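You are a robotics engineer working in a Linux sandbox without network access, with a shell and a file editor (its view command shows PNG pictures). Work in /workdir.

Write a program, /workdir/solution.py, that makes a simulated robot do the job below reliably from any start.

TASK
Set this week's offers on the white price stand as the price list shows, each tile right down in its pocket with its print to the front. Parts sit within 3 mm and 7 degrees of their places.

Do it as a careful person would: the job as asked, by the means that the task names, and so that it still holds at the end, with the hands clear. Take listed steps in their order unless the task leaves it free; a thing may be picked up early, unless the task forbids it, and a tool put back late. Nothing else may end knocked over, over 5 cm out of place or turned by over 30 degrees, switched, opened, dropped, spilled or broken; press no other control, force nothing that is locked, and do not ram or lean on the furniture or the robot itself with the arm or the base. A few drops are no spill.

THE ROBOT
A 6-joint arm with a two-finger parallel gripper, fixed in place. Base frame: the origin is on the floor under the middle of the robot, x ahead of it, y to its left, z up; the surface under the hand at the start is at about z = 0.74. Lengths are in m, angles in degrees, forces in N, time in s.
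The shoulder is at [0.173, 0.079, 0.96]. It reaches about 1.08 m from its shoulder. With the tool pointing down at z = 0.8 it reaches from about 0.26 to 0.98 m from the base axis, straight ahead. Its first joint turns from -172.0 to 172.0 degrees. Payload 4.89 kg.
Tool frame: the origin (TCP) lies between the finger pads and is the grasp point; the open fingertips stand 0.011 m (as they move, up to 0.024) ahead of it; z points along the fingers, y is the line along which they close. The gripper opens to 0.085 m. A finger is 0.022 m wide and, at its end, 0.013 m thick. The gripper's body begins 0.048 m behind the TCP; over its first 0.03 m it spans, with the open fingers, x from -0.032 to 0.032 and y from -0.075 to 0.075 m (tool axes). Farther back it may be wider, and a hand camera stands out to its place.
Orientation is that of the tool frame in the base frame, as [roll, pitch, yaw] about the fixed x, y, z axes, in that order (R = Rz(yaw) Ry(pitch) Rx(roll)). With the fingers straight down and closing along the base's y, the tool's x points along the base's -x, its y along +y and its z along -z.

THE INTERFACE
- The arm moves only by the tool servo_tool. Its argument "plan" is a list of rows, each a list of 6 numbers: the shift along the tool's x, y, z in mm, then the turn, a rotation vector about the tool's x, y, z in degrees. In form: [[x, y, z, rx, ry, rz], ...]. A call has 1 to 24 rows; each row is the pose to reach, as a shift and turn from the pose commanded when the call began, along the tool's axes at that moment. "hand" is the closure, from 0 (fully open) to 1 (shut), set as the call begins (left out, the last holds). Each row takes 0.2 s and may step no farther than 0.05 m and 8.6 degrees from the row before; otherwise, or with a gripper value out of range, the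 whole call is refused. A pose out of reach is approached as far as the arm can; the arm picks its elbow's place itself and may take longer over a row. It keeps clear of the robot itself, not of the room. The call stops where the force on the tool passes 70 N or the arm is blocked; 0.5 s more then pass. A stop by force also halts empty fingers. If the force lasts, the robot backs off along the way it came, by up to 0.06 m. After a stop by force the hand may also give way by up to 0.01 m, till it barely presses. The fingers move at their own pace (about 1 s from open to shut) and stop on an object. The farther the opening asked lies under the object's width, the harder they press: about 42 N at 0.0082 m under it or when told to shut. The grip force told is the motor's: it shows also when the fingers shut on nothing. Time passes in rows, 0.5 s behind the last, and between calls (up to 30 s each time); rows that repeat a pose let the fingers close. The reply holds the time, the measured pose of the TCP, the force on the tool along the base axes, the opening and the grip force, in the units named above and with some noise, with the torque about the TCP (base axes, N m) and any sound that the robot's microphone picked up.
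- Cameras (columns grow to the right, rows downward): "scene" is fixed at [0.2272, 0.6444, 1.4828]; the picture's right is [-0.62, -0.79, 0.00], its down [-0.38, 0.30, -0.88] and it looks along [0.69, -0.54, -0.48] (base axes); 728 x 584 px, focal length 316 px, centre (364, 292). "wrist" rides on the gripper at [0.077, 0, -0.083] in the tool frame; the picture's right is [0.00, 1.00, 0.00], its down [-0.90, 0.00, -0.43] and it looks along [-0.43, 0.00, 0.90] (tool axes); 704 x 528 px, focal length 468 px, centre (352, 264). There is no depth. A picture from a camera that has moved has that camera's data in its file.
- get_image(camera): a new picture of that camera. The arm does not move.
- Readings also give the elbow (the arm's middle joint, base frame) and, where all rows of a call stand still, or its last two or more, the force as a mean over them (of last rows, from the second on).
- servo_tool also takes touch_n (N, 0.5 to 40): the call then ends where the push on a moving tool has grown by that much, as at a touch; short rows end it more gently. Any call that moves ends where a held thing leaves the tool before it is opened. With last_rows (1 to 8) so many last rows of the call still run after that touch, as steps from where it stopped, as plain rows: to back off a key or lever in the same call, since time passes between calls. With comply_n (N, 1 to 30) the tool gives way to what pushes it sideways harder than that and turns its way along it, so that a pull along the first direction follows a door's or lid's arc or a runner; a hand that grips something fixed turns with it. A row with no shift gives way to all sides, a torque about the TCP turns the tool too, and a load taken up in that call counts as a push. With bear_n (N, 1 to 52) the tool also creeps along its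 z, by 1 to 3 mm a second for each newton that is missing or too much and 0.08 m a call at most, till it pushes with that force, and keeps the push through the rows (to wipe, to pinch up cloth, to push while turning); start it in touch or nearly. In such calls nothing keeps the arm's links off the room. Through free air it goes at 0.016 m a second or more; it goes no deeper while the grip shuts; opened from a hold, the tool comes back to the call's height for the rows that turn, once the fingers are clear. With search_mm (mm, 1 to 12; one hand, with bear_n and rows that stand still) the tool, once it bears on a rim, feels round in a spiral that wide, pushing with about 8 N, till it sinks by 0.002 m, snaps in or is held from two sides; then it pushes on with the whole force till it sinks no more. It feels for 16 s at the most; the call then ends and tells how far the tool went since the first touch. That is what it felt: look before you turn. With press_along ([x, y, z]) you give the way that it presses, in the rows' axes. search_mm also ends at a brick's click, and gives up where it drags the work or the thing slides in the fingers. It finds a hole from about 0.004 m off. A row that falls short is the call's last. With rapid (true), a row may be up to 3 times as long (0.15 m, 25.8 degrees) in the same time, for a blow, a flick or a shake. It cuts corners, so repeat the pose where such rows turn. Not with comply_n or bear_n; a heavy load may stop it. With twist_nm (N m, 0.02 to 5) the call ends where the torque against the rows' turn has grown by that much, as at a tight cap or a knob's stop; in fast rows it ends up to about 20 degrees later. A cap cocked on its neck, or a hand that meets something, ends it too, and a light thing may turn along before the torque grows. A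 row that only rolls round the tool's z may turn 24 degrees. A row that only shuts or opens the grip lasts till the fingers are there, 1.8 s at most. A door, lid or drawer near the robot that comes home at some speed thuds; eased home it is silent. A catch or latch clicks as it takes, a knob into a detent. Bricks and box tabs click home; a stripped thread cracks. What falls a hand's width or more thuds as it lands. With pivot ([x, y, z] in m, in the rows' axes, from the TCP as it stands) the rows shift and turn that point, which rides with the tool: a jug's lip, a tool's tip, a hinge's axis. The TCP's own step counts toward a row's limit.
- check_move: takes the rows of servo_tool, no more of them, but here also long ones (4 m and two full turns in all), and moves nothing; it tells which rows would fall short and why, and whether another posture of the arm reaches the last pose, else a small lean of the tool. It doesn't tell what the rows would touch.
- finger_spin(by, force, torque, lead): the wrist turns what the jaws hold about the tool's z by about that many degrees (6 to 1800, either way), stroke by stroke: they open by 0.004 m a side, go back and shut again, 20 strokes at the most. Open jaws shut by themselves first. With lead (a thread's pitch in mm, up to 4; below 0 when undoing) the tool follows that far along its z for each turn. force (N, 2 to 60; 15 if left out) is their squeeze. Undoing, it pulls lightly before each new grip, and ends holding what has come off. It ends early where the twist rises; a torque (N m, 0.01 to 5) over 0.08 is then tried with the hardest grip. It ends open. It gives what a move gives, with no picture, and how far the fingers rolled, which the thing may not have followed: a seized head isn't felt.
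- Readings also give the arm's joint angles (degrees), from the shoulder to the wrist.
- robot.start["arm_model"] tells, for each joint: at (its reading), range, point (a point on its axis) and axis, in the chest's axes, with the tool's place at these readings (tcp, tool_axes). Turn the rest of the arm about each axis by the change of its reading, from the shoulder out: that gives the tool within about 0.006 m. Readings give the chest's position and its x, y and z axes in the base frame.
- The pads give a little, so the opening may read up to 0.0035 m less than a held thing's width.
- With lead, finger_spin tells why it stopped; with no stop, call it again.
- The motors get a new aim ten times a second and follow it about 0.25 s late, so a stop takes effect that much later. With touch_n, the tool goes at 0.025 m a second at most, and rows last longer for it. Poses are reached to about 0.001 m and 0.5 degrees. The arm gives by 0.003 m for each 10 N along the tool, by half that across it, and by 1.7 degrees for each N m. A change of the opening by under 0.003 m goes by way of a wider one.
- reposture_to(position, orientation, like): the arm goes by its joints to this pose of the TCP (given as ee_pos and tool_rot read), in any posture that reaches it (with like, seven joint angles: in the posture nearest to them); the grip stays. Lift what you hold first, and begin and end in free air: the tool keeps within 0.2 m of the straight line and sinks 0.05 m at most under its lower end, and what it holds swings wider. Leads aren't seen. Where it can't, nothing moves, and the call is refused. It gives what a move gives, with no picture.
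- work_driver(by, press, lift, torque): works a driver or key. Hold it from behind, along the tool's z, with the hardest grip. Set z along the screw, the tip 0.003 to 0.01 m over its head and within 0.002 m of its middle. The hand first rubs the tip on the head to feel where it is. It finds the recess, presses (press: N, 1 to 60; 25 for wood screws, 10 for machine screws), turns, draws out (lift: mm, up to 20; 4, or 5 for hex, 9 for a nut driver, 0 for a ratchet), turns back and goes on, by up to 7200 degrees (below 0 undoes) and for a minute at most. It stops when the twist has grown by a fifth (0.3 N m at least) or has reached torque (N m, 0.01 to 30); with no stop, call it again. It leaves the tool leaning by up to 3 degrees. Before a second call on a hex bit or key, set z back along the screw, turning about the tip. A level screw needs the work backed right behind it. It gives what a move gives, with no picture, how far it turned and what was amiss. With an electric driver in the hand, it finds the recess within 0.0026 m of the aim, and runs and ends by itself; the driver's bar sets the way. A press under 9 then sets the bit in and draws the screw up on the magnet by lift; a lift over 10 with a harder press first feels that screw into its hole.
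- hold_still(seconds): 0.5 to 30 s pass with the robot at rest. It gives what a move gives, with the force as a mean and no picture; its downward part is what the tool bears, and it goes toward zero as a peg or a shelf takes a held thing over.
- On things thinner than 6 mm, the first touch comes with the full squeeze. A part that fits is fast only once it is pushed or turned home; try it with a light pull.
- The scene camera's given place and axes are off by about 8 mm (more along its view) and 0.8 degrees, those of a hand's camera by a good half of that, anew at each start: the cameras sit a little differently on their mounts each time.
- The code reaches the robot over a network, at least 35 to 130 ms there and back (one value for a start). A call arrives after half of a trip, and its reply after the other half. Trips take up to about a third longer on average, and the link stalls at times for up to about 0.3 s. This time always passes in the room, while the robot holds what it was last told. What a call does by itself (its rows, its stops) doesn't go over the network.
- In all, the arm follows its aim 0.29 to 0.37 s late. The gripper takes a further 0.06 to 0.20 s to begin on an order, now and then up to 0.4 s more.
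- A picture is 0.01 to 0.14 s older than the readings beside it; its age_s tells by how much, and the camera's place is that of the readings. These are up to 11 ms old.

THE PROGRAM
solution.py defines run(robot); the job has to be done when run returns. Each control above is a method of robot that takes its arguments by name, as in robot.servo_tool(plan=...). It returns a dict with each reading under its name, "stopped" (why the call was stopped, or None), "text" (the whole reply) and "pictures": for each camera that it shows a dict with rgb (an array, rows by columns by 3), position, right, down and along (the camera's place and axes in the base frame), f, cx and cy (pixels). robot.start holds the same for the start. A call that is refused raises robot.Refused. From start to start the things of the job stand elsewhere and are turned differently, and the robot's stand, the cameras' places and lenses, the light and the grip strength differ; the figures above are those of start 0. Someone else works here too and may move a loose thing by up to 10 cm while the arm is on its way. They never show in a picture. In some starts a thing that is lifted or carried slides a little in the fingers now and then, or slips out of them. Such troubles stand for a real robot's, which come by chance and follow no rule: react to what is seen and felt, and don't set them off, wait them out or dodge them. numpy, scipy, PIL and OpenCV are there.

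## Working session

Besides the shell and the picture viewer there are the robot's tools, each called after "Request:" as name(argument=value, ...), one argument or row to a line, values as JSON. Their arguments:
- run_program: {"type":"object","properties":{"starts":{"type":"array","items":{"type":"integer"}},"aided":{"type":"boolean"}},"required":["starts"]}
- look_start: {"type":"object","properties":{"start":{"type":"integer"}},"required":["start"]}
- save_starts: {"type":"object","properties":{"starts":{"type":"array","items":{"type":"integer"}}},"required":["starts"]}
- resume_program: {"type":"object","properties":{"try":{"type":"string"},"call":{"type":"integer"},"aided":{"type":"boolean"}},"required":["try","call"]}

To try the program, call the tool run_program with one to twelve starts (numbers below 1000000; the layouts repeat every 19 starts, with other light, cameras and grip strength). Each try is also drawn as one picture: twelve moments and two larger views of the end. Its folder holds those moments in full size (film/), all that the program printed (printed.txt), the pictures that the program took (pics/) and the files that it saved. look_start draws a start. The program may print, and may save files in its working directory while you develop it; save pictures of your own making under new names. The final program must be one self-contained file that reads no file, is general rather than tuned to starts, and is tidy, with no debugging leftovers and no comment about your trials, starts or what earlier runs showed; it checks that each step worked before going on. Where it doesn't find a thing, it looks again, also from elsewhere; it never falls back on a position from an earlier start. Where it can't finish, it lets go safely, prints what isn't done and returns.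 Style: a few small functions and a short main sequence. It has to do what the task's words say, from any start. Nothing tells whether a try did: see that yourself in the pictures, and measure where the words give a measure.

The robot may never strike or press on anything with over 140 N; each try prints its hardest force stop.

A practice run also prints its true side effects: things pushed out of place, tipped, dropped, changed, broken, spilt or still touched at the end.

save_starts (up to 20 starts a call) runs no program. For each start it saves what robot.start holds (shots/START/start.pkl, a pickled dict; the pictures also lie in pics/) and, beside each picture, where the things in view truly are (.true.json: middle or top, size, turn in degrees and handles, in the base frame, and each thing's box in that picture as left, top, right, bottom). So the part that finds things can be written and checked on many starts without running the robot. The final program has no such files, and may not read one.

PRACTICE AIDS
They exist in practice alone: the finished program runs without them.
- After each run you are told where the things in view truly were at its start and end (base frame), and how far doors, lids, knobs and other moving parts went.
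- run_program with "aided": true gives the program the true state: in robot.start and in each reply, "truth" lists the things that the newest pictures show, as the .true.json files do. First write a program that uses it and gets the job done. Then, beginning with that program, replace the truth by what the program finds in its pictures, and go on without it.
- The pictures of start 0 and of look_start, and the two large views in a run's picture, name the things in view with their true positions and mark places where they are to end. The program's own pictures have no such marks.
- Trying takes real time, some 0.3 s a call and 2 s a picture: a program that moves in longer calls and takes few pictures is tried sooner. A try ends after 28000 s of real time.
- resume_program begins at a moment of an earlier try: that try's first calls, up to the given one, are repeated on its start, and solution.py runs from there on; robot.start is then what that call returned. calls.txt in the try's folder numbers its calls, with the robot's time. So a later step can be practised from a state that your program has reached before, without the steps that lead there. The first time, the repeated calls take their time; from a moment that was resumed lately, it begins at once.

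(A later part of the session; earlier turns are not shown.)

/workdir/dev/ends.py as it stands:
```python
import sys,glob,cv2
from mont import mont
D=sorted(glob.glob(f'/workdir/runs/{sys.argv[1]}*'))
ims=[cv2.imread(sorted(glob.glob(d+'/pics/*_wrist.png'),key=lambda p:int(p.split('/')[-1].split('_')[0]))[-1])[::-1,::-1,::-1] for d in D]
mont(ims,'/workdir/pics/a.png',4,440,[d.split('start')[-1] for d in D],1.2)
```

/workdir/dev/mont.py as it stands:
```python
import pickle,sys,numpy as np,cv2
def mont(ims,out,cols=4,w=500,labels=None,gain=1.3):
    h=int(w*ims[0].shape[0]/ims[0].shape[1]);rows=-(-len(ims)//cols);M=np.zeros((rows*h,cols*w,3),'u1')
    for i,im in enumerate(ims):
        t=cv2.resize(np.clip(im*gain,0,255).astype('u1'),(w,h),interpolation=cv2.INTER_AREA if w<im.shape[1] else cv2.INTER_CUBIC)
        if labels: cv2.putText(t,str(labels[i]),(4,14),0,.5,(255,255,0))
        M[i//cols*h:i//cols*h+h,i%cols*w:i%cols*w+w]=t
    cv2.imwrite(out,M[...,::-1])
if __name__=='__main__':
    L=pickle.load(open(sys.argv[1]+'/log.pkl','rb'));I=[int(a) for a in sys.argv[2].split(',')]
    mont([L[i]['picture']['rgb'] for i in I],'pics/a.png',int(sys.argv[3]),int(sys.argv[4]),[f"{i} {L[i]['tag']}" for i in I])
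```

Request:
run_program(
  starts=[62,63,64,65,66,67,68,69,70],
)

```text
start 62: the program ran to its end; ended at 747 s after 317 calls; force stops 0; side effects: none; picture: runs/034_start62/film.png
truly, at the start (base frame, m): price stand middle [0.596, -0.164, 0.816], turned -93.0 degrees; six cans nameplate middle [0.561, 0.189, 0.822], turned -96.0 degrees; number one tile middle [0.728, -0.474, 0.822], turned -98.0 degrees; number two tile middle [0.66, -0.601, 0.78], turned -98.0 degrees; number nine tile middle [0.734, -0.429, 0.822], turned -98.0 degrees; mint water nameplate middle [0.512, 0.194, 0.78], turned -96.0 degrees; number three tile middle [0.678, -0.468, 0.78], turned -98.0 degrees; number eight tile middle [0.722, -0.519, 0.822], turned -98.0 degrees; green tea nameplate middle [0.55, 0.079, 0.822], turned -96.0 degrees; number four tile middle [0.716, -0.563, 0.822], turned -98.0 degrees; number five tile middle [0.666, -0.557, 0.78], turned -98.0 degrees; offer header middle [0.606, 0.129, 0.869], turned -96.0 degrees
truly, at the end (base frame, m): price stand middle [0.596, -0.164, 0.816], turned -93.0 degrees; six cans nameplate middle [0.515, -0.073, 0.78], turned -93.0 degrees; number one tile middle [0.51, -0.151, 0.78], turned -94.0 degrees; number two tile middle [0.508, -0.193, 0.78], turned -93.0 degrees; number nine tile middle [0.505, -0.249, 0.78], turned -93.0 degrees; mint water nameplate middle [0.565, -0.075, 0.822], turned -93.0 degrees; number three tile middle [0.558, -0.196, 0.822], turned -93.0 degrees; number eight tile middle [0.555, -0.252, 0.822], turned -93.0 degrees; green tea nameplate middle [0.615, -0.078, 0.864], turned -93.0 degrees; number four tile middle [0.608, -0.198, 0.864], turned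 -94.0 degrees; number five tile middle [0.605, -0.254, 0.864], turned -93.0 degrees; offer header middle [0.66, -0.167, 0.911], turned -93.0 degrees; jasmine tea nameplate middle [0.501, 0.084, 0.78], turned -96.0 degrees; name holder middle [0.567, 0.133, 0.795], turned -96.0 degrees; number seven tile middle [0.684, -0.423, 0.78], turned -98.0 degrees
Trouble with the digit for step 1, +34 mm from the middle: it is not in the fingers.

start 63: the program ran to its end; ended at 699 s after 313 calls; force stops 0; side effects: none; picture: runs/034_start63/film.png
truly, at the start (base frame, m): price stand middle [0.54, -0.176, 0.816], turned -95.0 degrees; six cans nameplate middle [0.434, 0.167, 0.822], turned -86.0 degrees; number one tile middle [0.59, -0.448, 0.822], turned -118.0 degrees; number two tile middle [0.483, -0.544, 0.78], turned -118.0 degrees; number nine tile middle [0.611, -0.408, 0.822], turned -118.0 degrees; mint water nameplate middle [0.384, 0.164, 0.78], turned -86.0 degrees; number three tile middle [0.545, -0.425, 0.78], turned -118.0 degrees; number eight tile middle [0.569, -0.488, 0.822], turned -118.0 degrees; green tea nameplate middle [0.441, 0.057, 0.822], turned -86.0 degrees; number four tile middle [0.548, -0.528, 0.822], turned -118.0 degrees; number five tile middle [0.504, -0.504, 0.78], turned -118.0 degrees; offer header middle [0.487, 0.115, 0.869], turned -86.0 degrees; number six tile middle [0.527, -0.568, 0.822], turned -118.0 degrees; number zero tile middle [0.524, -0.465, 0.78], turned -118.0 degrees; digit holder middle [0.556, -0.481, 0.774], turned -118.0 degrees; number seven tile middle [0.566, -0.385, 0.78], turned -118.0 degrees
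truly, at the end (base frame, m): price stand middle [0.54, -0.176, 0.816], turned -95.0 degrees; six cans nameplate middle [0.461, -0.082, 0.78], turned -95.0 degrees; number one tile middle [0.455, -0.16, 0.78], turned -95.0 degrees; number two tile middle [0.451, -0.202, 0.78], turned -95.0 degrees; number nine tile middle [0.447, -0.257, 0.78], turned -95.0 degrees; mint water nameplate middle [0.511, -0.086, 0.822], turned -95.0 degrees; number three tile middle [0.501, -0.206, 0.822], turned -95.0 degrees; number eight tile middle [0.497, -0.262, 0.822], turned -95.0 degrees; green tea nameplate middle [0.561, -0.091, 0.864], turned -95.0 degrees; number four tile middle [0.551, -0.21, 0.864], turned -95.0 degrees; number five tile middle [0.546, -0.266, 0.864], turned -95.0 degrees; offer header middle [0.603, -0.181, 0.911], turned -95.0 degrees; jasmine tea nameplate middle [0.391, 0.054, 0.78], turned -86.0 degrees; number seven tile middle [0.566, -0.385, 0.78], turned -118.0 degrees; name holder middle [0.448, 0.113, 0.795], turned -86.0 degrees; number zero tile middle [0.524, -0.464, 0.78], turned -118.0 degrees
Trouble with the digit for step 1, -8 mm from the middle: it is not in the fingers.

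start 64: the program ran to its end; ended at 631 s after 280 calls; force stops 0; side effects: none; picture: runs/034_start64/film.png
truly, at the start (base frame, m): price stand middle [0.592, -0.113, 0.816], turned -95.0 degrees; six cans nameplate middle [0.521, 0.254, 0.822], turned -93.0 degrees; number one tile middle [0.514, -0.364, 0.822], turned -89.0 degrees; number two tile middle [0.467, -0.5, 0.78], turned -89.0 degrees; number nine tile middle [0.513, -0.319, 0.822], turned -89.0 degrees; mint water nameplate middle [0.471, 0.256, 0.78], turned -93.0 degrees; number three tile middle [0.464, -0.365, 0.78], turned -89.0 degrees; number eight tile middle [0.515, -0.409, 0.822], turned -89.0 degrees; green tea nameplate middle [0.515, 0.144, 0.822], turned -93.0 degrees; number four tile middle [0.516, -0.454, 0.822], turned -89.0 degrees; number five tile middle [0.466, -0.455, 0.78], turned -89.0 degrees; offer header middle [0.568, 0.196, 0.869], turned -93.0 degrees; price list middle [0.897, -0.32, 0.953], turned -90.0 degrees; number seven tile middle [0.463, -0.32, 0.78], turned -89.0 degrees; jasmine tea nameplate middle [0.465, 0.146, 0.78], turned -93.0 degrees; name holder middle [0.529, 0.198, 0.795], turned -93.0 degrees
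truly, at the end (base frame, m): price stand middle [0.592, -0.113, 0.816], turned -95.0 degrees; six cans nameplate middle [0.514, -0.019, 0.78], turned -95.0 degrees; number one tile middle [0.507, -0.097, 0.78], turned -95.0 degrees; number two tile middle [0.502, -0.139, 0.78], turned -95.0 degrees; number nine tile middle [0.497, -0.194, 0.78], turned -95.0 degrees; mint water nameplate middle [0.564, -0.024, 0.822], turned -95.0 degrees; number three tile middle [0.552, -0.143, 0.822], turned -95.0 degrees; number eight tile middle [0.547, -0.199, 0.822], turned -95.0 degrees; green tea nameplate middle [0.613, -0.029, 0.864], turned -95.0 degrees; number four tile middle [0.602, -0.148, 0.864], turned -95.0 degrees; number five tile middle [0.597, -0.204, 0.864], turned -95.0 degrees; offer header middle [0.655, -0.119, 0.911], turned -95.0 degrees; number seven tile middle [0.463, -0.32, 0.78], turned -89.0 degrees; jasmine tea nameplate middle [0.465, 0.146, 0.78], turned -93.0 degrees; name holder middle [0.529, 0.198, 0.795], turned -93.0 degrees; number zero tile middle [0.465, -0.41, 0.78], turned -89.0 degrees

start 65: the program ran to its end; ended at 633 s after 280 calls; force stops 0; side effects: none; picture: runs/034_start65/film.png
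truly, at the start (base frame, m): price stand middle [0.584, -0.159, 0.816], turned -93.0 degrees; six cans nameplate middle [0.551, 0.199, 0.822], turned -80.0 degrees; number one tile middle [0.559, -0.433, 0.822], turned -87.0 degrees; number two tile middle [0.516, -0.57, 0.78], turned -87.0 degrees; number nine tile middle [0.557, -0.388, 0.822], turned -87.0 degrees; mint water nameplate middle [0.502, 0.19, 0.78], turned -80.0 degrees; number three tile middle [0.509, -0.435, 0.78], turned -87.0 degrees; number eight tile middle [0.561, -0.478, 0.822], turned -87.0 degrees; green tea nameplate middle [0.571, 0.09, 0.822], turned -80.0 degrees; number four tile middle [0.564, -0.523, 0.822], turned -87.0 degrees; number five tile middle [0.514, -0.525, 0.78], turned -87.0 degrees; offer header middle [0.61, 0.153, 0.869], turned -80.0 degrees; jasmine tea nameplate middle [0.521, 0.081, 0.78], turned -80.0 degrees; price list middle [0.835, -0.357, 0.953], turned -90.0 degrees; name holder middle [0.572, 0.146, 0.795], turned -80.0 degrees; number seven tile middle [0.507, -0.39, 0.78], turned -87.0 degrees
truly, at the end (base frame, m): price stand middle [0.584, -0.159, 0.816], turned -93.0 degrees; six cans nameplate middle [0.503, -0.067, 0.78], turned -93.0 degrees; number one tile middle [0.499, -0.145, 0.78], turned -93.0 degrees; number two tile middle [0.497, -0.188, 0.78], turned -93.0 degrees; number nine tile middle [0.494, -0.243, 0.78], turned -93.0 degrees; mint water nameplate middle [0.553, -0.07, 0.822], turned -93.0 degrees; number three tile middle [0.547, -0.19, 0.822], turned -93.0 degrees; number eight tile middle [0.544, -0.246, 0.822], turned -93.0 degrees; green tea nameplate middle [0.603, -0.074, 0.864], turned -93.0 degrees; number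 four tile middle [0.596, -0.193, 0.864], turned -93.0 degrees; number five tile middle [0.594, -0.248, 0.864], turned -93.0 degrees; offer header middle [0.649, -0.162, 0.911], turned -93.0 degrees; jasmine tea nameplate middle [0.521, 0.081, 0.78], turned -80.0 degrees; number seven tile middle [0.507, -0.39, 0.78], turned -87.0 degrees; name holder middle [0.572, 0.146, 0.795], turned -80.0 degrees; number zero tile middle [0.511, -0.48, 0.78], turned -87.0 degrees

start 66: the program ran to its end; ended at 678 s after 296 calls; force stops 0; side effects: none; picture: runs/034_start66/film.png
truly, at the start (base frame, m): price stand middle [0.561, -0.222, 0.816], turned -96.0 degrees; six cans nameplate middle [0.518, 0.157, 0.822], turned -98.0 degrees; number one tile middle [0.646, -0.503, 0.822], turned -90.0 degrees; number two tile middle [0.596, -0.639, 0.78], turned -90.0 degrees; number nine tile middle [0.646, -0.458, 0.822], turned -90.0 degrees; mint water nameplate middle [0.468, 0.164, 0.78], turned -98.0 degrees; number three tile middle [0.596, -0.504, 0.78], turned -90.0 degrees; number eight tile middle [0.646, -0.548, 0.822], turned -90.0 degrees; green tea nameplate middle [0.503, 0.048, 0.822], turned -98.0 degrees; number four tile middle [0.646, -0.593, 0.822], turned -90.0 degrees; number five tile middle [0.596, -0.594, 0.78], turned -90.0 degrees; offer header middle [0.56, 0.096, 0.869], turned -98.0 degrees
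truly, at the end (base frame, m): price stand middle [0.561, -0.222, 0.816], turned -96.0 degrees; six cans nameplate middle [0.485, -0.127, 0.78], turned -96.0 degrees; number one tile middle [0.477, -0.206, 0.78], turned -95.0 degrees; number two tile middle [0.473, -0.247, 0.78], turned -96.0 degrees; number nine tile middle [0.467, -0.303, 0.78], turned -96.0 degrees; mint water nameplate middle [0.534, -0.133, 0.822], turned -96.0 degrees; number three tile middle [0.522, -0.252, 0.822], turned -96.0 degrees; number eight tile middle [0.517, -0.307, 0.822], turned -96.0 degrees; green tea nameplate middle [0.584, -0.138, 0.864], turned -95.0 degrees; number four tile middle [0.572, -0.257, 0.864], turned -96.0 degrees; number five tile middle [0.566, -0.313, 0.864], turned -95.0 degrees; offer header middle [0.625, -0.228, 0.911], turned -96.0 degrees; jasmine tea nameplate middle [0.454, 0.055, 0.78], turned -98.0 degrees; number seven tile middle [0.596, -0.459, 0.78], turned -90.0 degrees; name holder middle [0.521, 0.101, 0.795], turned -98.0 degrees

start 67: the program ran to its end; ended at 672 s after 317 calls; force stops 0; side effects: none; picture: runs/034_start67/film.png
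truly, at the start (base frame, m): price stand middle [0.674, -0.272, 0.816], turned -96.0 degrees; six cans nameplate middle [0.662, 0.105, 0.822], turned -83.0 degrees; number one tile middle [0.726, -0.541, 0.822], turned -116.0 degrees; number two tile middle [0.623, -0.64, 0.78], turned -116.0 degrees; number nine tile middle [0.746, -0.5, 0.822], turned -116.0 degrees; mint water nameplate middle [0.613, 0.098, 0.78], turned -83.0 degrees; number three tile middle [0.682, -0.519, 0.78], turned -116.0 degrees; number eight tile middle [0.707, -0.581, 0.822], turned -116.0 degrees; green tea nameplate middle [0.676, -0.005, 0.822], turned -83.0 degrees; number four tile middle [0.687, -0.622, 0.822], turned -116.0 degrees; number five tile middle [0.642, -0.6, 0.78], turned -116.0 degrees; offer header middle [0.719, 0.056, 0.869], turned -83.0 degrees; number zero tile middle [0.662, -0.559, 0.78], turned -116.0 degrees; number six tile middle [0.668, -0.662, 0.822], turned -116.0 degrees; number seven tile middle [0.701, -0.478, 0.78], turned -116.0 degrees; digit holder middle [0.694, -0.575, 0.774], turned -116.0 degrees
truly, at the end (base frame, m): price stand middle [0.674, -0.272, 0.816], turned -96.0 degrees; six cans nameplate middle [0.598, -0.178, 0.78], turned -96.0 degrees; number one tile middle [0.59, -0.256, 0.78], turned -96.0 degrees; number two tile middle [0.586, -0.298, 0.78], turned -96.0 degrees; number nine tile middle [0.58, -0.353, 0.78], turned -96.0 degrees; mint water nameplate middle [0.647, -0.183, 0.822], turned -96.0 degrees; number three tile middle [0.636, -0.303, 0.822], turned -96.0 degrees; number eight tile middle [0.63, -0.358, 0.822], turned -96.0 degrees; green tea nameplate middle [0.697, -0.187, 0.864], turned -96.0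 degrees; number four tile middle [0.685, -0.307, 0.864], turned -96.0 degrees; number five tile middle [0.68, -0.363, 0.864], turned -96.0 degrees; offer header middle [0.738, -0.279, 0.911], turned -96.0 degrees; jasmine tea nameplate middle [0.627, -0.011, 0.78], turned -83.0 degrees; number seven tile middle [0.701, -0.478, 0.78], turned -116.0 degrees; number zero tile middle [0.662, -0.559, 0.78], turned -116.0 degrees; name holder middle [0.68, 0.051, 0.795], turned -83.0 degrees

start 68: the program ran to its end; ended at 636 s after 280 calls; force stops 0; side effects: none; picture: runs/034_start68/film.png
truly, at the start (base frame, m): price stand middle [0.466, -0.332, 0.816], turned -90.0 degrees; six cans nameplate middle [0.518, 0.025, 0.822], turned -108.0 degrees; number one tile middle [0.592, -0.612, 0.822], turned -108.0 degrees; number two tile middle [0.503, -0.725, 0.78], turned -108.0 degrees; number nine tile middle [0.606, -0.57, 0.822], turned -108.0 degrees; mint water nameplate middle [0.471, 0.04, 0.78], turned -108.0 degrees; number three tile middle [0.545, -0.597, 0.78], turned -108.0 degrees; number eight tile middle [0.578, -0.655, 0.822], turned -108.0 degrees; green tea nameplate middle [0.485, -0.08, 0.822], turned -108.0 degrees; number four tile middle [0.564, -0.698, 0.822], turned -108.0 degrees; number five tile middle [0.517, -0.682, 0.78], turned -108.0 degrees; offer header middle [0.549, -0.043, 0.869], turned -108.0 degrees; name holder middle [0.512, -0.031, 0.795], turned -108.0 degrees; jasmine tea nameplate middle [0.437, -0.065, 0.78], turned -108.0 degrees
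truly, at the end (base frame, m): price stand middle [0.466, -0.332, 0.816], turned -90.0 degrees; six cans nameplate middle [0.381, -0.246, 0.78], turned -90.0 degrees; number one tile middle [0.38, -0.323, 0.78], turned -90.0 degrees; number two tile middle [0.38, -0.366, 0.78], turned -90.0 degrees; number nine tile middle [0.38, -0.421, 0.78], turned -90.0 degrees; mint water nameplate middle [0.431, -0.246, 0.822], turned -90.0 degrees; number three tile middle [0.431, -0.366, 0.822], turned -90.0 degrees; number eight tile middle [0.43, -0.421, 0.822], turned -90.0 degrees; green tea nameplate middle [0.48, -0.246, 0.864], turned -90.0 degrees; number four tile middle [0.481, -0.365, 0.864], turned -90.0 degrees; number five tile middle [0.48, -0.422, 0.864], turned -90.0 degrees; offer header middle [0.53, -0.332, 0.911], turned -90.0 degrees; jasmine tea nameplate middle [0.437, -0.065, 0.78], turned -108.0 degrees; number seven tile middle [0.559, -0.554, 0.78], turned -108.0 degrees; name holder middle [0.512, -0.031, 0.795], turned -108.0 degrees

start 69: the program ran to its end; ended at 740 s after 326 calls; force stops 0; side effects: none; picture: runs/034_start69/film.png
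truly, at the start (base frame, m): price stand middle [0.526, -0.268, 0.816], turned -85.0 degrees; six cans nameplate middle [0.53, 0.081, 0.822], turned -68.0 degrees; number nine tile middle [0.501, -0.492, 0.822], turned -84.0 degrees; mint water nameplate middle [0.483, 0.062, 0.78], turned -68.0 degrees; green tea nameplate middle [0.571, -0.021, 0.822], turned -68.0 degrees; offer header middle [0.597, 0.049, 0.869], turned -68.0 degrees; jasmine tea nameplate middle [0.525, -0.04, 0.78], turned -68.0 degrees; name holder middle [0.561, 0.034, 0.795], turned -68.0 degrees; number seven tile middle [0.452, -0.497, 0.78], turned -84.0 degrees
truly, at the end (base frame, m): price stand middle [0.526, -0.268, 0.816], turned -85.0 degrees; six cans nameplate middle [0.433, -0.189, 0.78], turned -85.0 degrees; number one tile middle [0.439, -0.267, 0.78], turned -85.0 degrees; number two tile middle [0.443, -0.308, 0.78], turned -85.0 degrees; number nine tile middle [0.448, -0.364, 0.78], turned -85.0 degrees; mint water nameplate middle [0.483, -0.184, 0.822], turned -85.0 degrees; number three tile middle [0.493, -0.304, 0.822], turned -85.0 degrees; number eight tile middle [0.498, -0.36, 0.822], turned -85.0 degrees; green tea nameplate middle [0.533, -0.181, 0.864], turned -85.0 degrees; number four tile middle [0.543, -0.3, 0.864], turned -85.0 degrees; number five tile middle [0.547, -0.356, 0.864], turned -85.0 degrees; offer header middle [0.589, -0.262, 0.911], turned -85.0 degrees; number seven tile middle [0.452, -0.497, 0.78], turned -84.0 degrees
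Trouble with the header for step 4, +0 mm from the middle: it is not in the fingers.

start 70: the program ran to its end; ended at 635 s after 280 calls; force stops 0; side effects: none; picture: runs/034_start70/film.png
truly, at the start (base frame, m): price stand middle [0.562, -0.224, 0.816], turned -155.0 degrees; six cans nameplate middle [0.512, 0.123, 0.822], turned -84.0 degrees; number one tile middle [0.503, -0.493, 0.822], turned -63.0 degrees; number two tile middle [0.521, -0.636, 0.78], turned -63.0 degrees; number nine tile middle [0.483, -0.453, 0.822], turned -63.0 degrees; mint water nameplate middle [0.463, 0.118, 0.78], turned -84.0 degrees; number three tile middle [0.459, -0.516, 0.78], turned -63.0 degrees; number eight tile middle [0.524, -0.533, 0.822], turned -63.0 degrees; green tea nameplate middle [0.523, 0.014, 0.822], turned -84.0 degrees; number four tile middle [0.544, -0.573, 0.822], turned -63.0 degrees; number five tile middle [0.5, -0.596, 0.78], turned -63.0 degrees; offer header middle [0.567, 0.073, 0.869], turned -84.0 degrees
truly, at the end (base frame, m): price stand middle [0.562, -0.224, 0.816], turned -155.0 degrees; six cans nameplate middle [0.603, -0.109, 0.78], turned -154.0 degrees; number one tile middle [0.532, -0.143, 0.78], turned -155.0 degrees; number two tile middle [0.494, -0.161, 0.78], turned -155.0 degrees; number nine tile middle [0.444, -0.185, 0.78], turned -155.0 degrees; mint water nameplate middle [0.625, -0.154, 0.822], turned -154.0 degrees; number three tile middle [0.516, -0.206, 0.822], turned -154.0 degrees; number eight tile middle [0.465, -0.23, 0.822], turned -154.0 degrees; green tea nameplate middle [0.645, -0.2, 0.864], turned -154.0 degrees; number four tile middle [0.537, -0.251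, 0.864], turned -154.0 degrees; number five tile middle [0.486, -0.275, 0.864], turned -154.0 degrees; offer header middle [0.589, -0.282, 0.911], turned -155.0 degrees; jasmine tea nameplate middle [0.473, 0.009, 0.78], turned -84.0 degrees; name holder middle [0.529, 0.069, 0.795], turned -84.0 degrees
```

```bash
cd /workdir/dev; python - <<'EOF'
import re
s=open('meas.py').read()
D='''62 596 -164 -93 515 -73 510 -151 508 -193 505 -249 565 -75 558 -196 555 -252 615 -78 608 -198 605 -254 660 -167
63 540 -176 -95 461 -82 455 -160 451 -202 447 -257 511 -86 501 -206 497 -262 561 -91 551 -210 546 -266 603 -181
64 592 -113 -95 514 -19 507 -97 502 -139 497 -194 564 -24 552 -143 547 -199 613 -29 602 -148 597 -204 655 -119
65 584 -159 -93 503 -67 499 -145 497 -188 494 -243 553 -70 547 -190 544 -246 603 -74 596 -193 594 -248 649 -162
66 561 -222 -96 485 -127 477 -206 473 -247 467 -303 534 -133 522 -252 517 -307 584 -138 572 -257 566 -313 625 -228
67 674 -272 -96 598 -178 590 -256 586 -298 580 -353 647 -183 636 -303 630 -358 697 -187 685 -307 680 -363 738 -279
68 466 -332 -90 381 -246 380 -323 380 -366 380 -421 431 -246 431 -366 430 -421 480 -246 481 -365 480 -422 530 -332
69 526 -268 -85 433 -189 439 -267 443 -308 448 -364 483 -184 493 -304 498 -360 533 -181 543 -300 547 -356 589 -262
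70 562 -224 -155 603 -109 532 -143 494 -161 444 -185 625 -154 516 -206 465 -230 645 -200 537 -251 486 -275 589 -282'''
s=re.sub(r"D='''.*?'''","import sys;D=sys.stdin.read().strip()",s,flags=re.S);open('meas.py','w').write(s);open('d34.txt','w').write(D)
EOF
python meas.py < d34.txt; sed -i 's/,4,440,/,5,330,/' ends.py; python ends.py 034
```

```text
62 worst 0.7 mm; 63 worst 0.9 mm; 64 worst 1.4 mm; 65 worst 1.5 mm; 66 worst 1.2 mm; 67 worst 1.5 mm; 68 worst 1.2 mm; 69 worst 1.0 mm; 70 worst 1.3 mm; 
```

View /workdir/pics/a.png

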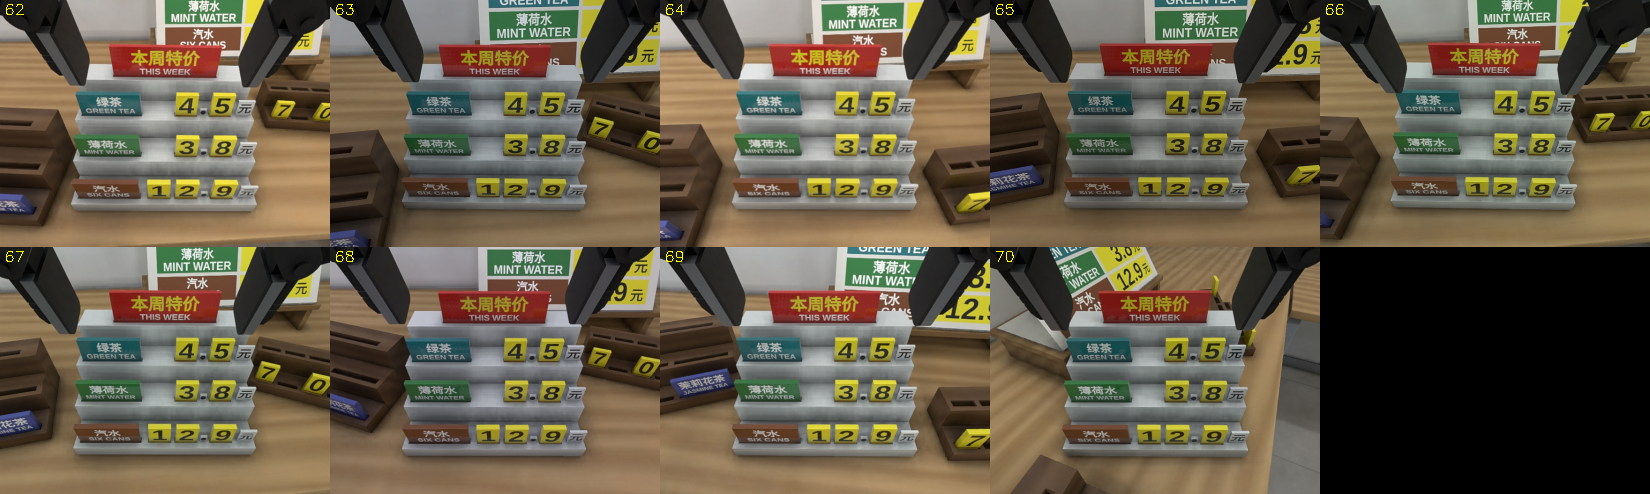

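Request:
run_program(
  starts=[71,72,73,74,75,76,77,78,79,80],
)

```text
start 71: the program ran to its end; ended at 657 s after 280 calls; force stops 0; side effects: none; picture: runs/035_start71/film.png
truly, at the start (base frame, m): price stand middle [0.655, -0.169, 0.816], turned -81.0 degrees; six cans nameplate middle [0.599, 0.208, 0.822], turned -107.0 degrees; number one tile middle [0.549, -0.45, 0.822], turned -81.0 degrees; number two tile middle [0.521, -0.591, 0.78], turned -81.0 degrees; number nine tile middle [0.542, -0.406, 0.822], turned -81.0 degrees; mint water nameplate middle [0.551, 0.223, 0.78], turned -107.0 degrees; number three tile middle [0.5, -0.458, 0.78], turned -81.0 degrees; number eight tile middle [0.556, -0.494, 0.822], turned -81.0 degrees; green tea nameplate middle [0.567, 0.103, 0.822], turned -107.0 degrees; number four tile middle [0.563, -0.539, 0.822], turned -81.0 degrees; number five tile middle [0.514, -0.547, 0.78], turned -81.0 degrees; offer header middle [0.631, 0.141, 0.869], turned -107.0 degrees; jasmine tea nameplate middle [0.519, 0.118, 0.78], turned -107.0 degrees; name holder middle [0.594, 0.153, 0.795], turned -107.0 degrees
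truly, at the end (base frame, m): price stand middle [0.655, -0.169, 0.816], turned -81.0 degrees; six cans nameplate middle [0.556, -0.097, 0.78], turned -81.0 degrees; number one tile middle [0.569, -0.175, 0.78], turned -81.0 degrees; number two tile middle [0.575, -0.216, 0.78], turned -81.0 degrees; number nine tile middle [0.584, -0.271, 0.78], turned -81.0 degrees; mint water nameplate middle [0.606, -0.09, 0.822], turned -81.0 degrees; number three tile middle [0.625, -0.208, 0.822], turned -81.0 degrees; number eight tile middle [0.634, -0.264, 0.822], turned -81.0 degrees; green tea nameplate middle [0.655, -0.082, 0.864], turned -81.0 degrees; number four tile middle [0.674, -0.2, 0.864], turned -81.0 degrees; number five tile middle [0.682, -0.256, 0.864], turned -81.0 degrees; offer header middle [0.718, -0.159, 0.911], turned -81.0 degrees; number seven tile middle [0.493, -0.413, 0.78], turned -81.0 degrees; number zero tile middle [0.507, -0.502, 0.78], turned -81.0 degrees; digit holder middle [0.542, -0.496, 0.774], turned -81.0 degrees; jasmine tea nameplate middle [0.519, 0.118, 0.78], turned -107.0 degrees

start 72: the program ran to its end; ended at 667 s after 288 calls; force stops 0; side effects: none; picture: runs/035_start72/film.png
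truly, at the start (base frame, m): price stand middle [0.636, -0.222, 0.816], turned -92.0 degrees; six cans nameplate middle [0.657, 0.129, 0.822], turned -72.0 degrees; number one tile middle [0.595, -0.482, 0.822], turned -105.0 degrees; number two tile middle [0.512, -0.6, 0.78], turned -105.0 degrees; number nine tile middle [0.606, -0.439, 0.822], turned -105.0 degrees; mint water nameplate middle [0.61, 0.114, 0.78], turned -72.0 degrees; number three tile middle [0.546, -0.47, 0.78], turned -105.0 degrees; number eight tile middle [0.583, -0.526, 0.822], turned -105.0 degrees; green tea nameplate middle [0.692, 0.025, 0.822], turned -72.0 degrees; number four tile middle [0.571, -0.569, 0.822], turned -105.0 degrees; number five tile middle [0.523, -0.557, 0.78], turned -105.0 degrees; offer header middle [0.722, 0.093, 0.869], turned -72.0 degrees; number seven tile middle [0.558, -0.426, 0.78], turned -105.0 degrees; jasmine tea nameplate middle [0.644, 0.009, 0.78], turned -72.0 degrees
truly, at the end (base frame, m): price stand middle [0.636, -0.222, 0.816], turned -92.0 degrees; six cans nameplate middle [0.553, -0.133, 0.78], turned -92.0 degrees; number one tile middle [0.551, -0.211, 0.78], turned -92.0 degrees; number two tile middle [0.55, -0.253, 0.78], turned -92.0 degrees; number nine tile middle [0.548, -0.308, 0.78], turned -92.0 degrees; mint water nameplate middle [0.603, -0.135, 0.822], turned -92.0 degrees; number three tile middle [0.599, -0.255, 0.822], turned -92.0 degrees; number eight tile middle [0.597, -0.31, 0.822], turned -92.0 degrees; green tea nameplate middle [0.653, -0.136, 0.864], turned -92.0 degrees; number four tile middle [0.649, -0.256, 0.864], turned -92.0 degrees; number five tile middle [0.648, -0.311, 0.864], turned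 -92.0 degrees; offer header middle [0.7, -0.223, 0.911], turned -92.0 degrees; number seven tile middle [0.558, -0.426, 0.78], turned -105.0 degrees; jasmine tea nameplate middle [0.644, 0.009, 0.78], turned -72.0 degrees; number zero tile middle [0.535, -0.513, 0.78], turned -105.0 degrees; digit holder middle [0.569, -0.522, 0.774], turned -105.0 degrees

start 73: the program ran to its end; ended at 665 s after 282 calls; force stops 0; side effects: none; picture: runs/035_start73/film.png
truly, at the start (base frame, m): price stand middle [0.603, -0.276, 0.816], turned -85.0 degrees; six cans nameplate middle [0.51, 0.102, 0.822], turned -73.0 degrees; number one tile middle [0.577, -0.565, 0.822], turned -59.0 degrees; number two tile middle [0.603, -0.707, 0.78], turned -59.0 degrees; number nine tile middle [0.554, -0.527, 0.822], turned -59.0 degrees; mint water nameplate middle [0.462, 0.088, 0.78], turned -73.0 degrees; number three tile middle [0.534, -0.591, 0.78], turned -59.0 degrees; number eight tile middle [0.6, -0.604, 0.822], turned -59.0 degrees; green tea nameplate middle [0.542, -0.003, 0.822], turned -73.0 degrees; number four tile middle [0.623, -0.643, 0.822], turned -59.0 degrees; number five tile middle [0.58, -0.668, 0.78], turned -59.0 degrees; offer header middle [0.574, 0.064, 0.869], turned -73.0 degrees; name holder middle [0.537, 0.053, 0.795], turned -73.0 degrees; jasmine tea nameplate middle [0.494, -0.018, 0.78], turned -73.0 degrees; thumb nut middle [0.558, 0.255, 0.747], turned 90.0 degrees; thumb nut middle [0.488, 0.255, 0.747], turned 90.0 degrees
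truly, at the end (base frame, m): price stand middle [0.603, -0.276, 0.816], turned -85.0 degrees; six cans nameplate middle [0.51, -0.198, 0.78], turned -85.0 degrees; number one tile middle [0.517, -0.276, 0.78], turned -85.0 degrees; number two tile middle [0.521, -0.318, 0.78], turned -85.0 degrees; number nine tile middle [0.526, -0.373, 0.78], turned -85.0 degrees; mint water nameplate middle [0.559, -0.193, 0.822], turned -85.0 degrees; number three tile middle [0.571, -0.313, 0.822], turned -85.0 degrees; number eight tile middle [0.576, -0.369, 0.822], turned -85.0 degrees; green tea nameplate middle [0.609, -0.189, 0.864], turned -85.0 degrees; number four tile middle [0.62, -0.309, 0.864], turned -84.0 degrees; number five tile middle [0.625, -0.365, 0.864], turned -85.0 degrees; offer header middle [0.667, -0.27, 0.911], turned -85.0 degrees; number seven tile middle [0.511, -0.552, 0.78], turned -59.0 degrees; jasmine tea nameplate middle [0.494, -0.018, 0.78], turned -73.0 degrees; number zero tile middle [0.557, -0.629, 0.78], turned -59.0 degrees; digit holder middle [0.588, -0.611, 0.774], turned -59.0 degrees

start 74: the program ran to its end; ended at 648 s after 280 calls; force stops 0; side effects: none; picture: runs/035_start74/film.png
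truly, at the start (base frame, m): price stand middle [0.673, -0.268, 0.816], turned -89.0 degrees; six cans nameplate middle [0.577, 0.085, 0.822], turned -60.0 degrees; number one tile middle [0.697, -0.515, 0.822], turned -94.0 degrees; number two tile middle [0.637, -0.646, 0.78], turned -94.0 degrees; number nine tile middle [0.701, -0.47, 0.822], turned -94.0 degrees; mint water nameplate middle [0.534, 0.06, 0.78], turned -60.0 degrees; number three tile middle [0.647, -0.511, 0.78], turned -94.0 degrees; number eight tile middle [0.694, -0.56, 0.822], turned -94.0 degrees; green tea nameplate middle [0.633, -0.01, 0.822], turned -60.0 degrees; number four tile middle [0.69, -0.605, 0.822], turned -94.0 degrees; number five tile middle [0.641, -0.601, 0.78], turned -94.0 degrees; offer header middle [0.648, 0.062, 0.869], turned -60.0 degrees
truly, at the end (base frame, m): price stand middle [0.673, -0.268, 0.816], turned -89.0 degrees; six cans nameplate middle [0.587, -0.183, 0.78], turned -89.0 degrees; number one tile middle [0.588, -0.261, 0.78], turned -89.0 degrees; number two tile middle [0.588, -0.303, 0.78], turned -89.0 degrees; number nine tile middle [0.589, -0.359, 0.78], turned -90.0 degrees; mint water nameplate middle [0.637, -0.183, 0.822], turned -89.0 degrees; number three tile middle [0.638, -0.302, 0.822], turned -89.0 degrees; number eight tile middle [0.639, -0.359, 0.822], turned -89.0 degrees; green tea nameplate middle [0.687, -0.182, 0.864], turned -89.0 degrees; number four tile middle [0.687, -0.302, 0.864], turned -89.0 degrees; number five tile middle [0.689, -0.358, 0.864], turned -90.0 degrees; offer header middle [0.737, -0.268, 0.911], turned -89.0 degrees; number seven tile middle [0.651, -0.466, 0.78], turned -94.0 degrees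; jasmine tea nameplate middle [0.589, -0.035, 0.78], turned -60.0 degrees; number zero tile middle [0.644, -0.556, 0.78], turned -94.0 degrees; name holder middle [0.615, 0.043, 0.795], turned -60.0 degrees

start 75: the program ran to its end; ended at 680 s after 295 calls; force stops 0; side effects: none; picture: runs/035_start75/film.png
truly, at the start (base frame, m): price stand middle [0.564, -0.167, 0.816], turned -82.0 degrees; six cans nameplate middle [0.536, 0.202, 0.822], turned -93.0 degrees; number one tile middle [0.675, -0.465, 0.822], turned -100.0 degrees; number two tile middle [0.602, -0.588, 0.78], turned -100.0 degrees; number nine tile middle [0.683, -0.42, 0.822], turned -100.0 degrees; mint water nameplate middle [0.486, 0.204, 0.78], turned -93.0 degrees; number three tile middle [0.626, -0.456, 0.78], turned -100.0 degrees; number eight tile middle [0.667, -0.509, 0.822], turned -100.0 degrees; green tea nameplate middle [0.531, 0.092, 0.822], turned -93.0 degrees; number four tile middle [0.659, -0.553, 0.822], turned -100.0 degrees; number five tile middle [0.61, -0.544, 0.78], turned -100.0 degrees; offer header middle [0.584, 0.144, 0.869], turned -93.0 degrees; number seven tile middle [0.634, -0.411, 0.78], turned -100.0 degrees; number zero tile middle [0.618, -0.5, 0.78], turned -100.0 degrees
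truly, at the end (base frame, m): price stand middle [0.564, -0.167, 0.816], turned -82.0 degrees; six cans nameplate middle [0.466, -0.094, 0.78], turned -82.0 degrees; number one tile middle [0.478, -0.171, 0.78], turned -82.0 degrees; number two tile middle [0.484, -0.213, 0.78], turned -82.0 degrees; number nine tile middle [0.492, -0.268, 0.78], turned -81.0 degrees; mint water nameplate middle [0.516, -0.087, 0.822], turned -82.0 degrees; number three tile middle [0.533, -0.206, 0.822], turned -81.0 degrees; number eight tile middle [0.541, -0.261, 0.822], turned -81.0 degrees; green tea nameplate middle [0.565, -0.08, 0.864], turned -81.0 degrees; number four tile middle [0.583, -0.198, 0.864], turned -81.0 degrees; number five tile middle [0.592, -0.254, 0.864], turned -82.0 degrees; offer header middle [0.627, -0.157, 0.911], turned -82.0 degrees; jasmine tea nameplate middle [0.481, 0.095, 0.78], turned -93.0 degrees; number seven tile middle [0.634, -0.411, 0.78], turned -100.0 degrees; number zero tile middle [0.618, -0.5, 0.78], turned -100.0 degrees; name holder middle [0.545, 0.146, 0.795], turned -93.0 degrees
Trouble with the digit for step 1, +90 mm from the middle: it is not in the fingers.

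start 76: the program ran to its end; ended at 665 s after 280 calls; force stops 0; side effects: none; picture: runs/035_start76/film.png
truly, at the start (base frame, m): price stand middle [0.628, -0.218, 0.816], turned -95.0 degrees; six cans nameplate middle [0.575, 0.134, 0.822], turned -87.0 degrees; number one tile middle [0.582, -0.515, 0.822], turned -104.0 degrees; number two tile middle [0.5, -0.633, 0.78], turned -104.0 degrees; number nine tile middle [0.593, -0.471, 0.822], turned -104.0 degrees; mint water nameplate middle [0.525, 0.131, 0.78], turned -87.0 degrees; number three tile middle [0.533, -0.502, 0.78], turned -104.0 degrees; number eight tile middle [0.57, -0.558, 0.822], turned -104.0 degrees; green tea nameplate middle [0.581, 0.024, 0.822], turned -87.0 degrees; number four tile middle [0.559, -0.602, 0.822], turned -104.0 degrees; number five tile middle [0.511, -0.59, 0.78], turned -104.0 degrees; offer header middle [0.628, 0.082, 0.869], turned -87.0 degrees; number seven tile middle [0.544, -0.459, 0.78], turned -104.0 degrees
truly, at the end (base frame, m): price stand middle [0.628, -0.218, 0.816], turned -95.0 degrees; six cans nameplate middle [0.55, -0.125, 0.78], turned -95.0 degrees; number one tile middle [0.543, -0.202, 0.78], turned -95.0 degrees; number two tile middle [0.539, -0.244, 0.78], turned -95.0 degrees; number nine tile middle [0.534, -0.3, 0.78], turned -95.0 degrees; mint water nameplate middle [0.6, -0.129, 0.822], turned -95.0 degrees; number three tile middle [0.589, -0.248, 0.822], turned -95.0 degrees; number eight tile middle [0.584, -0.304, 0.822], turned -95.0 degrees; green tea nameplate middle [0.65, -0.134, 0.864], turned -95.0 degrees; number four tile middle [0.639, -0.253, 0.864], turned -95.0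 degrees; number five tile middle [0.634, -0.309, 0.864], turned -95.0 degrees; offer header middle [0.691, -0.224, 0.911], turned -95.0 degrees; jasmine tea nameplate middle [0.531, 0.021, 0.78], turned -87.0 degrees; number seven tile middle [0.544, -0.459, 0.78], turned -104.0 degrees; name holder middle [0.589, 0.08, 0.795], turned -87.0 degrees; number zero tile middle [0.522, -0.546, 0.78], turned -104.0 degrees

start 77: the program ran to its end; ended at 645 s after 280 calls; force stops 0; side effects: none; picture: runs/035_start77/film.png
truly, at the start (base frame, m): price stand middle [0.621, -0.166, 0.816], turned -87.0 degrees; six cans nameplate middle [0.692, 0.218, 0.822], turned -88.0 degrees; number one tile middle [0.671, -0.457, 0.822], turned -88.0 degrees; number two tile middle [0.625, -0.594, 0.78], turned -88.0 degrees; number nine tile middle [0.67, -0.412, 0.822], turned -88.0 degrees; mint water nameplate middle [0.642, 0.217, 0.78], turned -88.0 degrees; number three tile middle [0.621, -0.459, 0.78], turned -88.0 degrees; number eight tile middle [0.672, -0.502, 0.822], turned -88.0 degrees; green tea nameplate middle [0.696, 0.108, 0.822], turned -88.0 degrees; number four tile middle [0.674, -0.547, 0.822], turned -88.0 degrees; number five tile middle [0.624, -0.549, 0.78], turned -88.0 degrees; offer header middle [0.744, 0.165, 0.869], turned -88.0 degrees; jasmine tea nameplate middle [0.646, 0.107, 0.78], turned -88.0 degrees
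truly, at the end (base frame, m): price stand middle [0.621, -0.166, 0.816], turned -87.0 degrees; six cans nameplate middle [0.53, -0.085, 0.78], turned -87.0 degrees; number one tile middle [0.535, -0.163, 0.78], turned -87.0 degrees; number two tile middle [0.537, -0.204, 0.78], turned -87.0 degrees; number nine tile middle [0.54, -0.26, 0.78], turned -87.0 degrees; mint water nameplate middle [0.58, -0.082, 0.822], turned -87.0 degrees; number three tile middle [0.587, -0.202, 0.822], turned -87.0 degrees; number eight tile middle [0.59, -0.257, 0.822], turned -87.0 degrees; green tea nameplate middle [0.63, -0.079, 0.864], turned -87.0 degrees; number four tile middle [0.637, -0.199, 0.864], turned -87.0 degrees; number five tile middle [0.64, -0.255, 0.864], turned -87.0 degrees; offer header middle [0.685, -0.163, 0.911], turned -87.0 degrees; number seven tile middle [0.62, -0.414, 0.78], turned -88.0 degrees; jasmine tea nameplate middle [0.646, 0.107, 0.78], turned -88.0 degrees; number zero tile middle [0.622, -0.504, 0.78], turned -88.0 degrees

start 78: the program ran to its end; ended at 648 s after 280 calls; force stops 0; side effects: none; picture: runs/035_start78/film.png
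truly, at the start (base frame, m): price stand middle [0.72, -0.178, 0.816], turned -94.0 degrees; six cans nameplate middle [0.725, 0.182, 0.822], turned -126.0 degrees; number two tile middle [0.671, -0.585, 0.78], turned -72.0 degrees; number nine tile middle [0.662, -0.399, 0.822], turned -72.0 degrees; mint water nameplate middle [0.685, 0.212, 0.78], turned -126.0 degrees; number three tile middle [0.629, -0.457, 0.78], turned -72.0 degrees; green tea nameplate middle [0.661, 0.093, 0.822], turned -126.0 degrees; number five tile middle [0.657, -0.542, 0.78], turned -72.0 degrees; offer header middle [0.733, 0.109, 0.869], turned -126.0 degrees
truly, at the end (base frame, m): price stand middle [0.72, -0.178, 0.816], turned -94.0 degrees; six cans nameplate middle [0.639, -0.087, 0.78], turned -93.0 degrees; number one tile middle [0.634, -0.165, 0.78], turned -93.0 degrees; number two tile middle [0.631, -0.207, 0.78], turned -94.0 degrees; number nine tile middle [0.628, -0.263, 0.78], turned -94.0 degrees; mint water nameplate middle [0.689, -0.09, 0.822], turned -93.0 degrees; number three tile middle [0.682, -0.21, 0.822], turned -94.0 degrees; number eight tile middle [0.678, -0.266, 0.822], turned -94.0 degrees; green tea nameplate middle [0.739, -0.093, 0.864], turned -93.0 degrees; number four tile middle [0.731, -0.213, 0.864], turned -93.0 degrees; number five tile middle [0.728, -0.268, 0.864], turned -93.0 degrees; offer header middle [0.783, -0.182, 0.911], turned -93.0 degrees; number seven tile middle [0.614, -0.414, 0.78], turned -72.0 degrees; jasmine tea nameplate middle [0.62, 0.122, 0.78], turned -126.0 degrees; name holder middle [0.702, 0.131, 0.795], turned -126.0 degrees; number zero tile middle [0.643, -0.5, 0.78], turned -71.0 degrees

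start 79: the program ran to its end; ended at 657 s after 288 calls; force stops 0; side effects: none; picture: runs/035_start79/film.png
truly, at the start (base frame, m): price stand middle [0.574, -0.275, 0.816], turned -93.0 degrees; six cans nameplate middle [0.573, 0.118, 0.822], turned -88.0 degrees; number one tile middle [0.484, -0.523, 0.822], turned -68.0 degrees; number two tile middle [0.488, -0.667, 0.78], turned -68.0 degrees; number nine tile middle [0.467, -0.481, 0.822], turned -68.0 degrees; mint water nameplate middle [0.523, 0.116, 0.78], turned -88.0 degrees; number three tile middle [0.438, -0.542, 0.78], turned -68.0 degrees; number eight tile middle [0.501, -0.565, 0.822], turned -68.0 degrees; green tea nameplate middle [0.577, 0.008, 0.822], turned -88.0 degrees; number four tile middle [0.518, -0.606, 0.822], turned -68.0 degrees; number five tile middle [0.471, -0.625, 0.78], turned -68.0 degrees; offer header middle [0.625, 0.065, 0.869], turned -88.0 degrees; jasmine tea nameplate middle [0.527, 0.006, 0.78], turned -88.0 degrees; number seven tile middle [0.421, -0.5, 0.78], turned -68.0 degrees
truly, at the end (base frame, m): price stand middle [0.574, -0.275, 0.816], turned -93.0 degrees; six cans nameplate middle [0.493, -0.183, 0.78], turned -93.0 degrees; number one tile middle [0.488, -0.262, 0.78], turned -94.0 degrees; number two tile middle [0.486, -0.303, 0.78], turned -93.0 degrees; number nine tile middle [0.482, -0.359, 0.78], turned -93.0 degrees; mint water nameplate middle [0.543, -0.187, 0.822], turned -93.0 degrees; number three tile middle [0.536, -0.306, 0.822], turned -93.0 degrees; number eight tile middle [0.532, -0.362, 0.822], turned -94.0 degrees; green tea nameplate middle [0.593, -0.19, 0.864], turned -93.0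 degrees; number four tile middle [0.586, -0.309, 0.864], turned -94.0 degrees; number five tile middle [0.582, -0.365, 0.864], turned -93.0 degrees; offer header middle [0.637, -0.278, 0.911], turned -93.0 degrees; number seven tile middle [0.421, -0.5, 0.78], turned -68.0 degrees; jasmine tea nameplate middle [0.527, 0.006, 0.78], turned -88.0 degrees; digit holder middle [0.488, -0.57, 0.774], turned -68.0 degrees; number zero tile middle [0.454, -0.583, 0.78], turned -68.0 degrees

start 80: the program ran to its end; ended at 685 s after 296 calls; force stops 0; side effects: none; picture: runs/035_start80/film.png
truly, at the start (base frame, m): price stand middle [0.488, -0.306, 0.816], turned 170.0 degrees; six cans nameplate middle [0.564, 0.019, 0.822], turned -105.0 degrees; number one tile middle [0.532, -0.544, 0.822], turned -74.0 degrees; number two tile middle [0.522, -0.687, 0.78], turned -74.0 degrees; number nine tile middle [0.52, -0.501, 0.822], turned -74.0 degrees; mint water nameplate middle [0.516, 0.032, 0.78], turned -105.0 degrees; number three tile middle [0.484, -0.558, 0.78], turned -74.0 degrees; number eight tile middle [0.545, -0.587, 0.822], turned -74.0 degrees; green tea nameplate middle [0.536, -0.088, 0.822], turned -105.0 degrees; number four tile middle [0.558, -0.63, 0.822], turned -74.0 degrees; number five tile middle [0.51, -0.644, 0.78], turned -74.0 degrees; offer header middle [0.598, -0.048, 0.869], turned -105.0 degrees
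truly, at the end (base frame, m): price stand middle [0.488, -0.306, 0.816], turned 170.0 degrees; six cans nameplate middle [0.589, -0.236, 0.78], turned 170.0 degrees; number one tile middle [0.512, -0.223, 0.78], turned 170.0 degrees; number two tile middle [0.47, -0.215, 0.78], turned 170.0 degrees; number nine tile middle [0.415, -0.206, 0.78], turned 170.0 degrees; mint water nameplate middle [0.58, -0.285, 0.822], turned 170.0 degrees; number three tile middle [0.461, -0.265, 0.822], turned 170.0 degrees; number eight tile middle [0.406, -0.255, 0.822], turned 170.0 degrees; green tea nameplate middle [0.571, -0.335, 0.864], turned 170.0 degrees; number four tile middle [0.453, -0.314, 0.864], turned 170.0 degrees; number five tile middle [0.397, -0.304, 0.864], turned 170.0 degrees; offer header middle [0.478, -0.369, 0.911], turned 170.0 degrees; jasmine tea nameplate middle [0.487, -0.075, 0.78], turned -105.0 degrees; name holder middle [0.561, -0.037, 0.795], turned -105.0 degrees; price list middle [0.789, -0.455, 0.953], turned -91.0 degrees; number seven tile middle [0.472, -0.515, 0.78], turned -74.0 degrees
```

```bash
cd /workdir/dev; python meas.py <<'EOF'
71 655 -169 -81 556 -97 569 -175 575 -216 584 -271 606 -90 625 -208 634 -264 655 -82 674 -200 682 -256 718 -159
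72 636 -222 -92 553 -133 551 -211 550 -253 548 -308 603 -135 599 -255 597 -310 653 -136 649 -256 648 -311 700 -223
73 603 -276 -85 510 -198 517 -276 521 -318 526 -373 559 -193 571 -313 576 -369 609 -189 620 -309 625 -365 667 -270
74 673 -268 -89 587 -183 588 -261 588 -303 589 -359 637 -183 638 -302 639 -359 687 -182 687 -302 689 -358 737 -268
75 564 -167 -82 466 -94 478 -171 484 -213 492 -268 516 -87 533 -206 541 -261 565 -80 583 -198 592 -254 627 -157
76 628 -218 -95 550 -125 543 -202 539 -244 534 -300 600 -129 589 -248 584 -304 650 -134 639 -253 634 -309 691 -224
77 621 -166 -87 530 -85 535 -163 537 -204 540 -260 580 -82 587 -202 590 -257 630 -79 637 -199 640 -255 685 -163
78 720 -178 -94 639 -87 634 -165 631 -207 628 -263 689 -90 682 -210 678 -266 739 -93 731 -213 728 -268 783 -182
79 574 -275 -93 493 -183 488 -262 486 -303 482 -359 543 -187 536 -306 532 -362 593 -190 586 -309 582 -365 637 -278
80 488 -306 170 589 -236 512 -223 470 -215 415 -206 580 -285 461 -265 406 -255 571 -335 453 -314 397 -304 478 -369
EOF
python ends.py 035; echo; cmp ../solution.py ../runs/035_start80/solution.py && cmp ../solution.py ../runs/034_start62/solution.py && echo "solution.py is the tested file"
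```

```text
71 worst 1.3 mm; 72 worst 1.1 mm; 73 worst 1.3 mm; 74 worst 1.6 mm; 75 worst 1.1 mm; 76 worst 1.0 mm; 77 worst 0.7 mm; 78 worst 1.4 mm; 79 worst 1.3 mm; 80 worst 1.1 mm; 
solution.py is the tested file
```

View /workdir/pics/a.png

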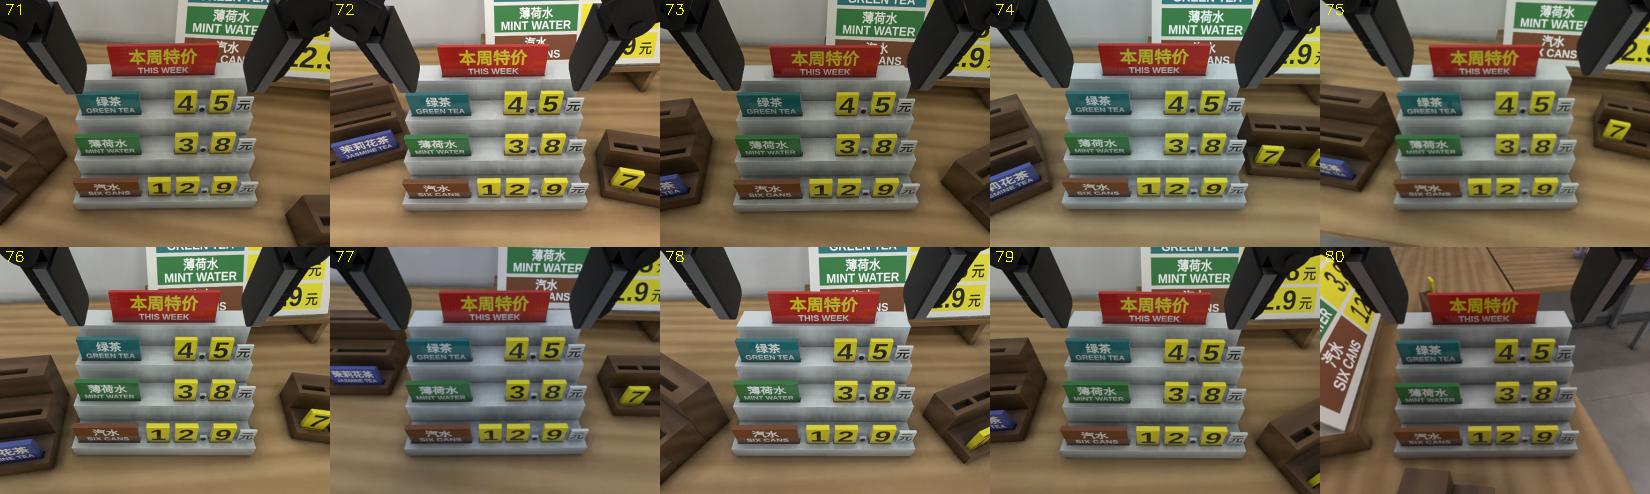

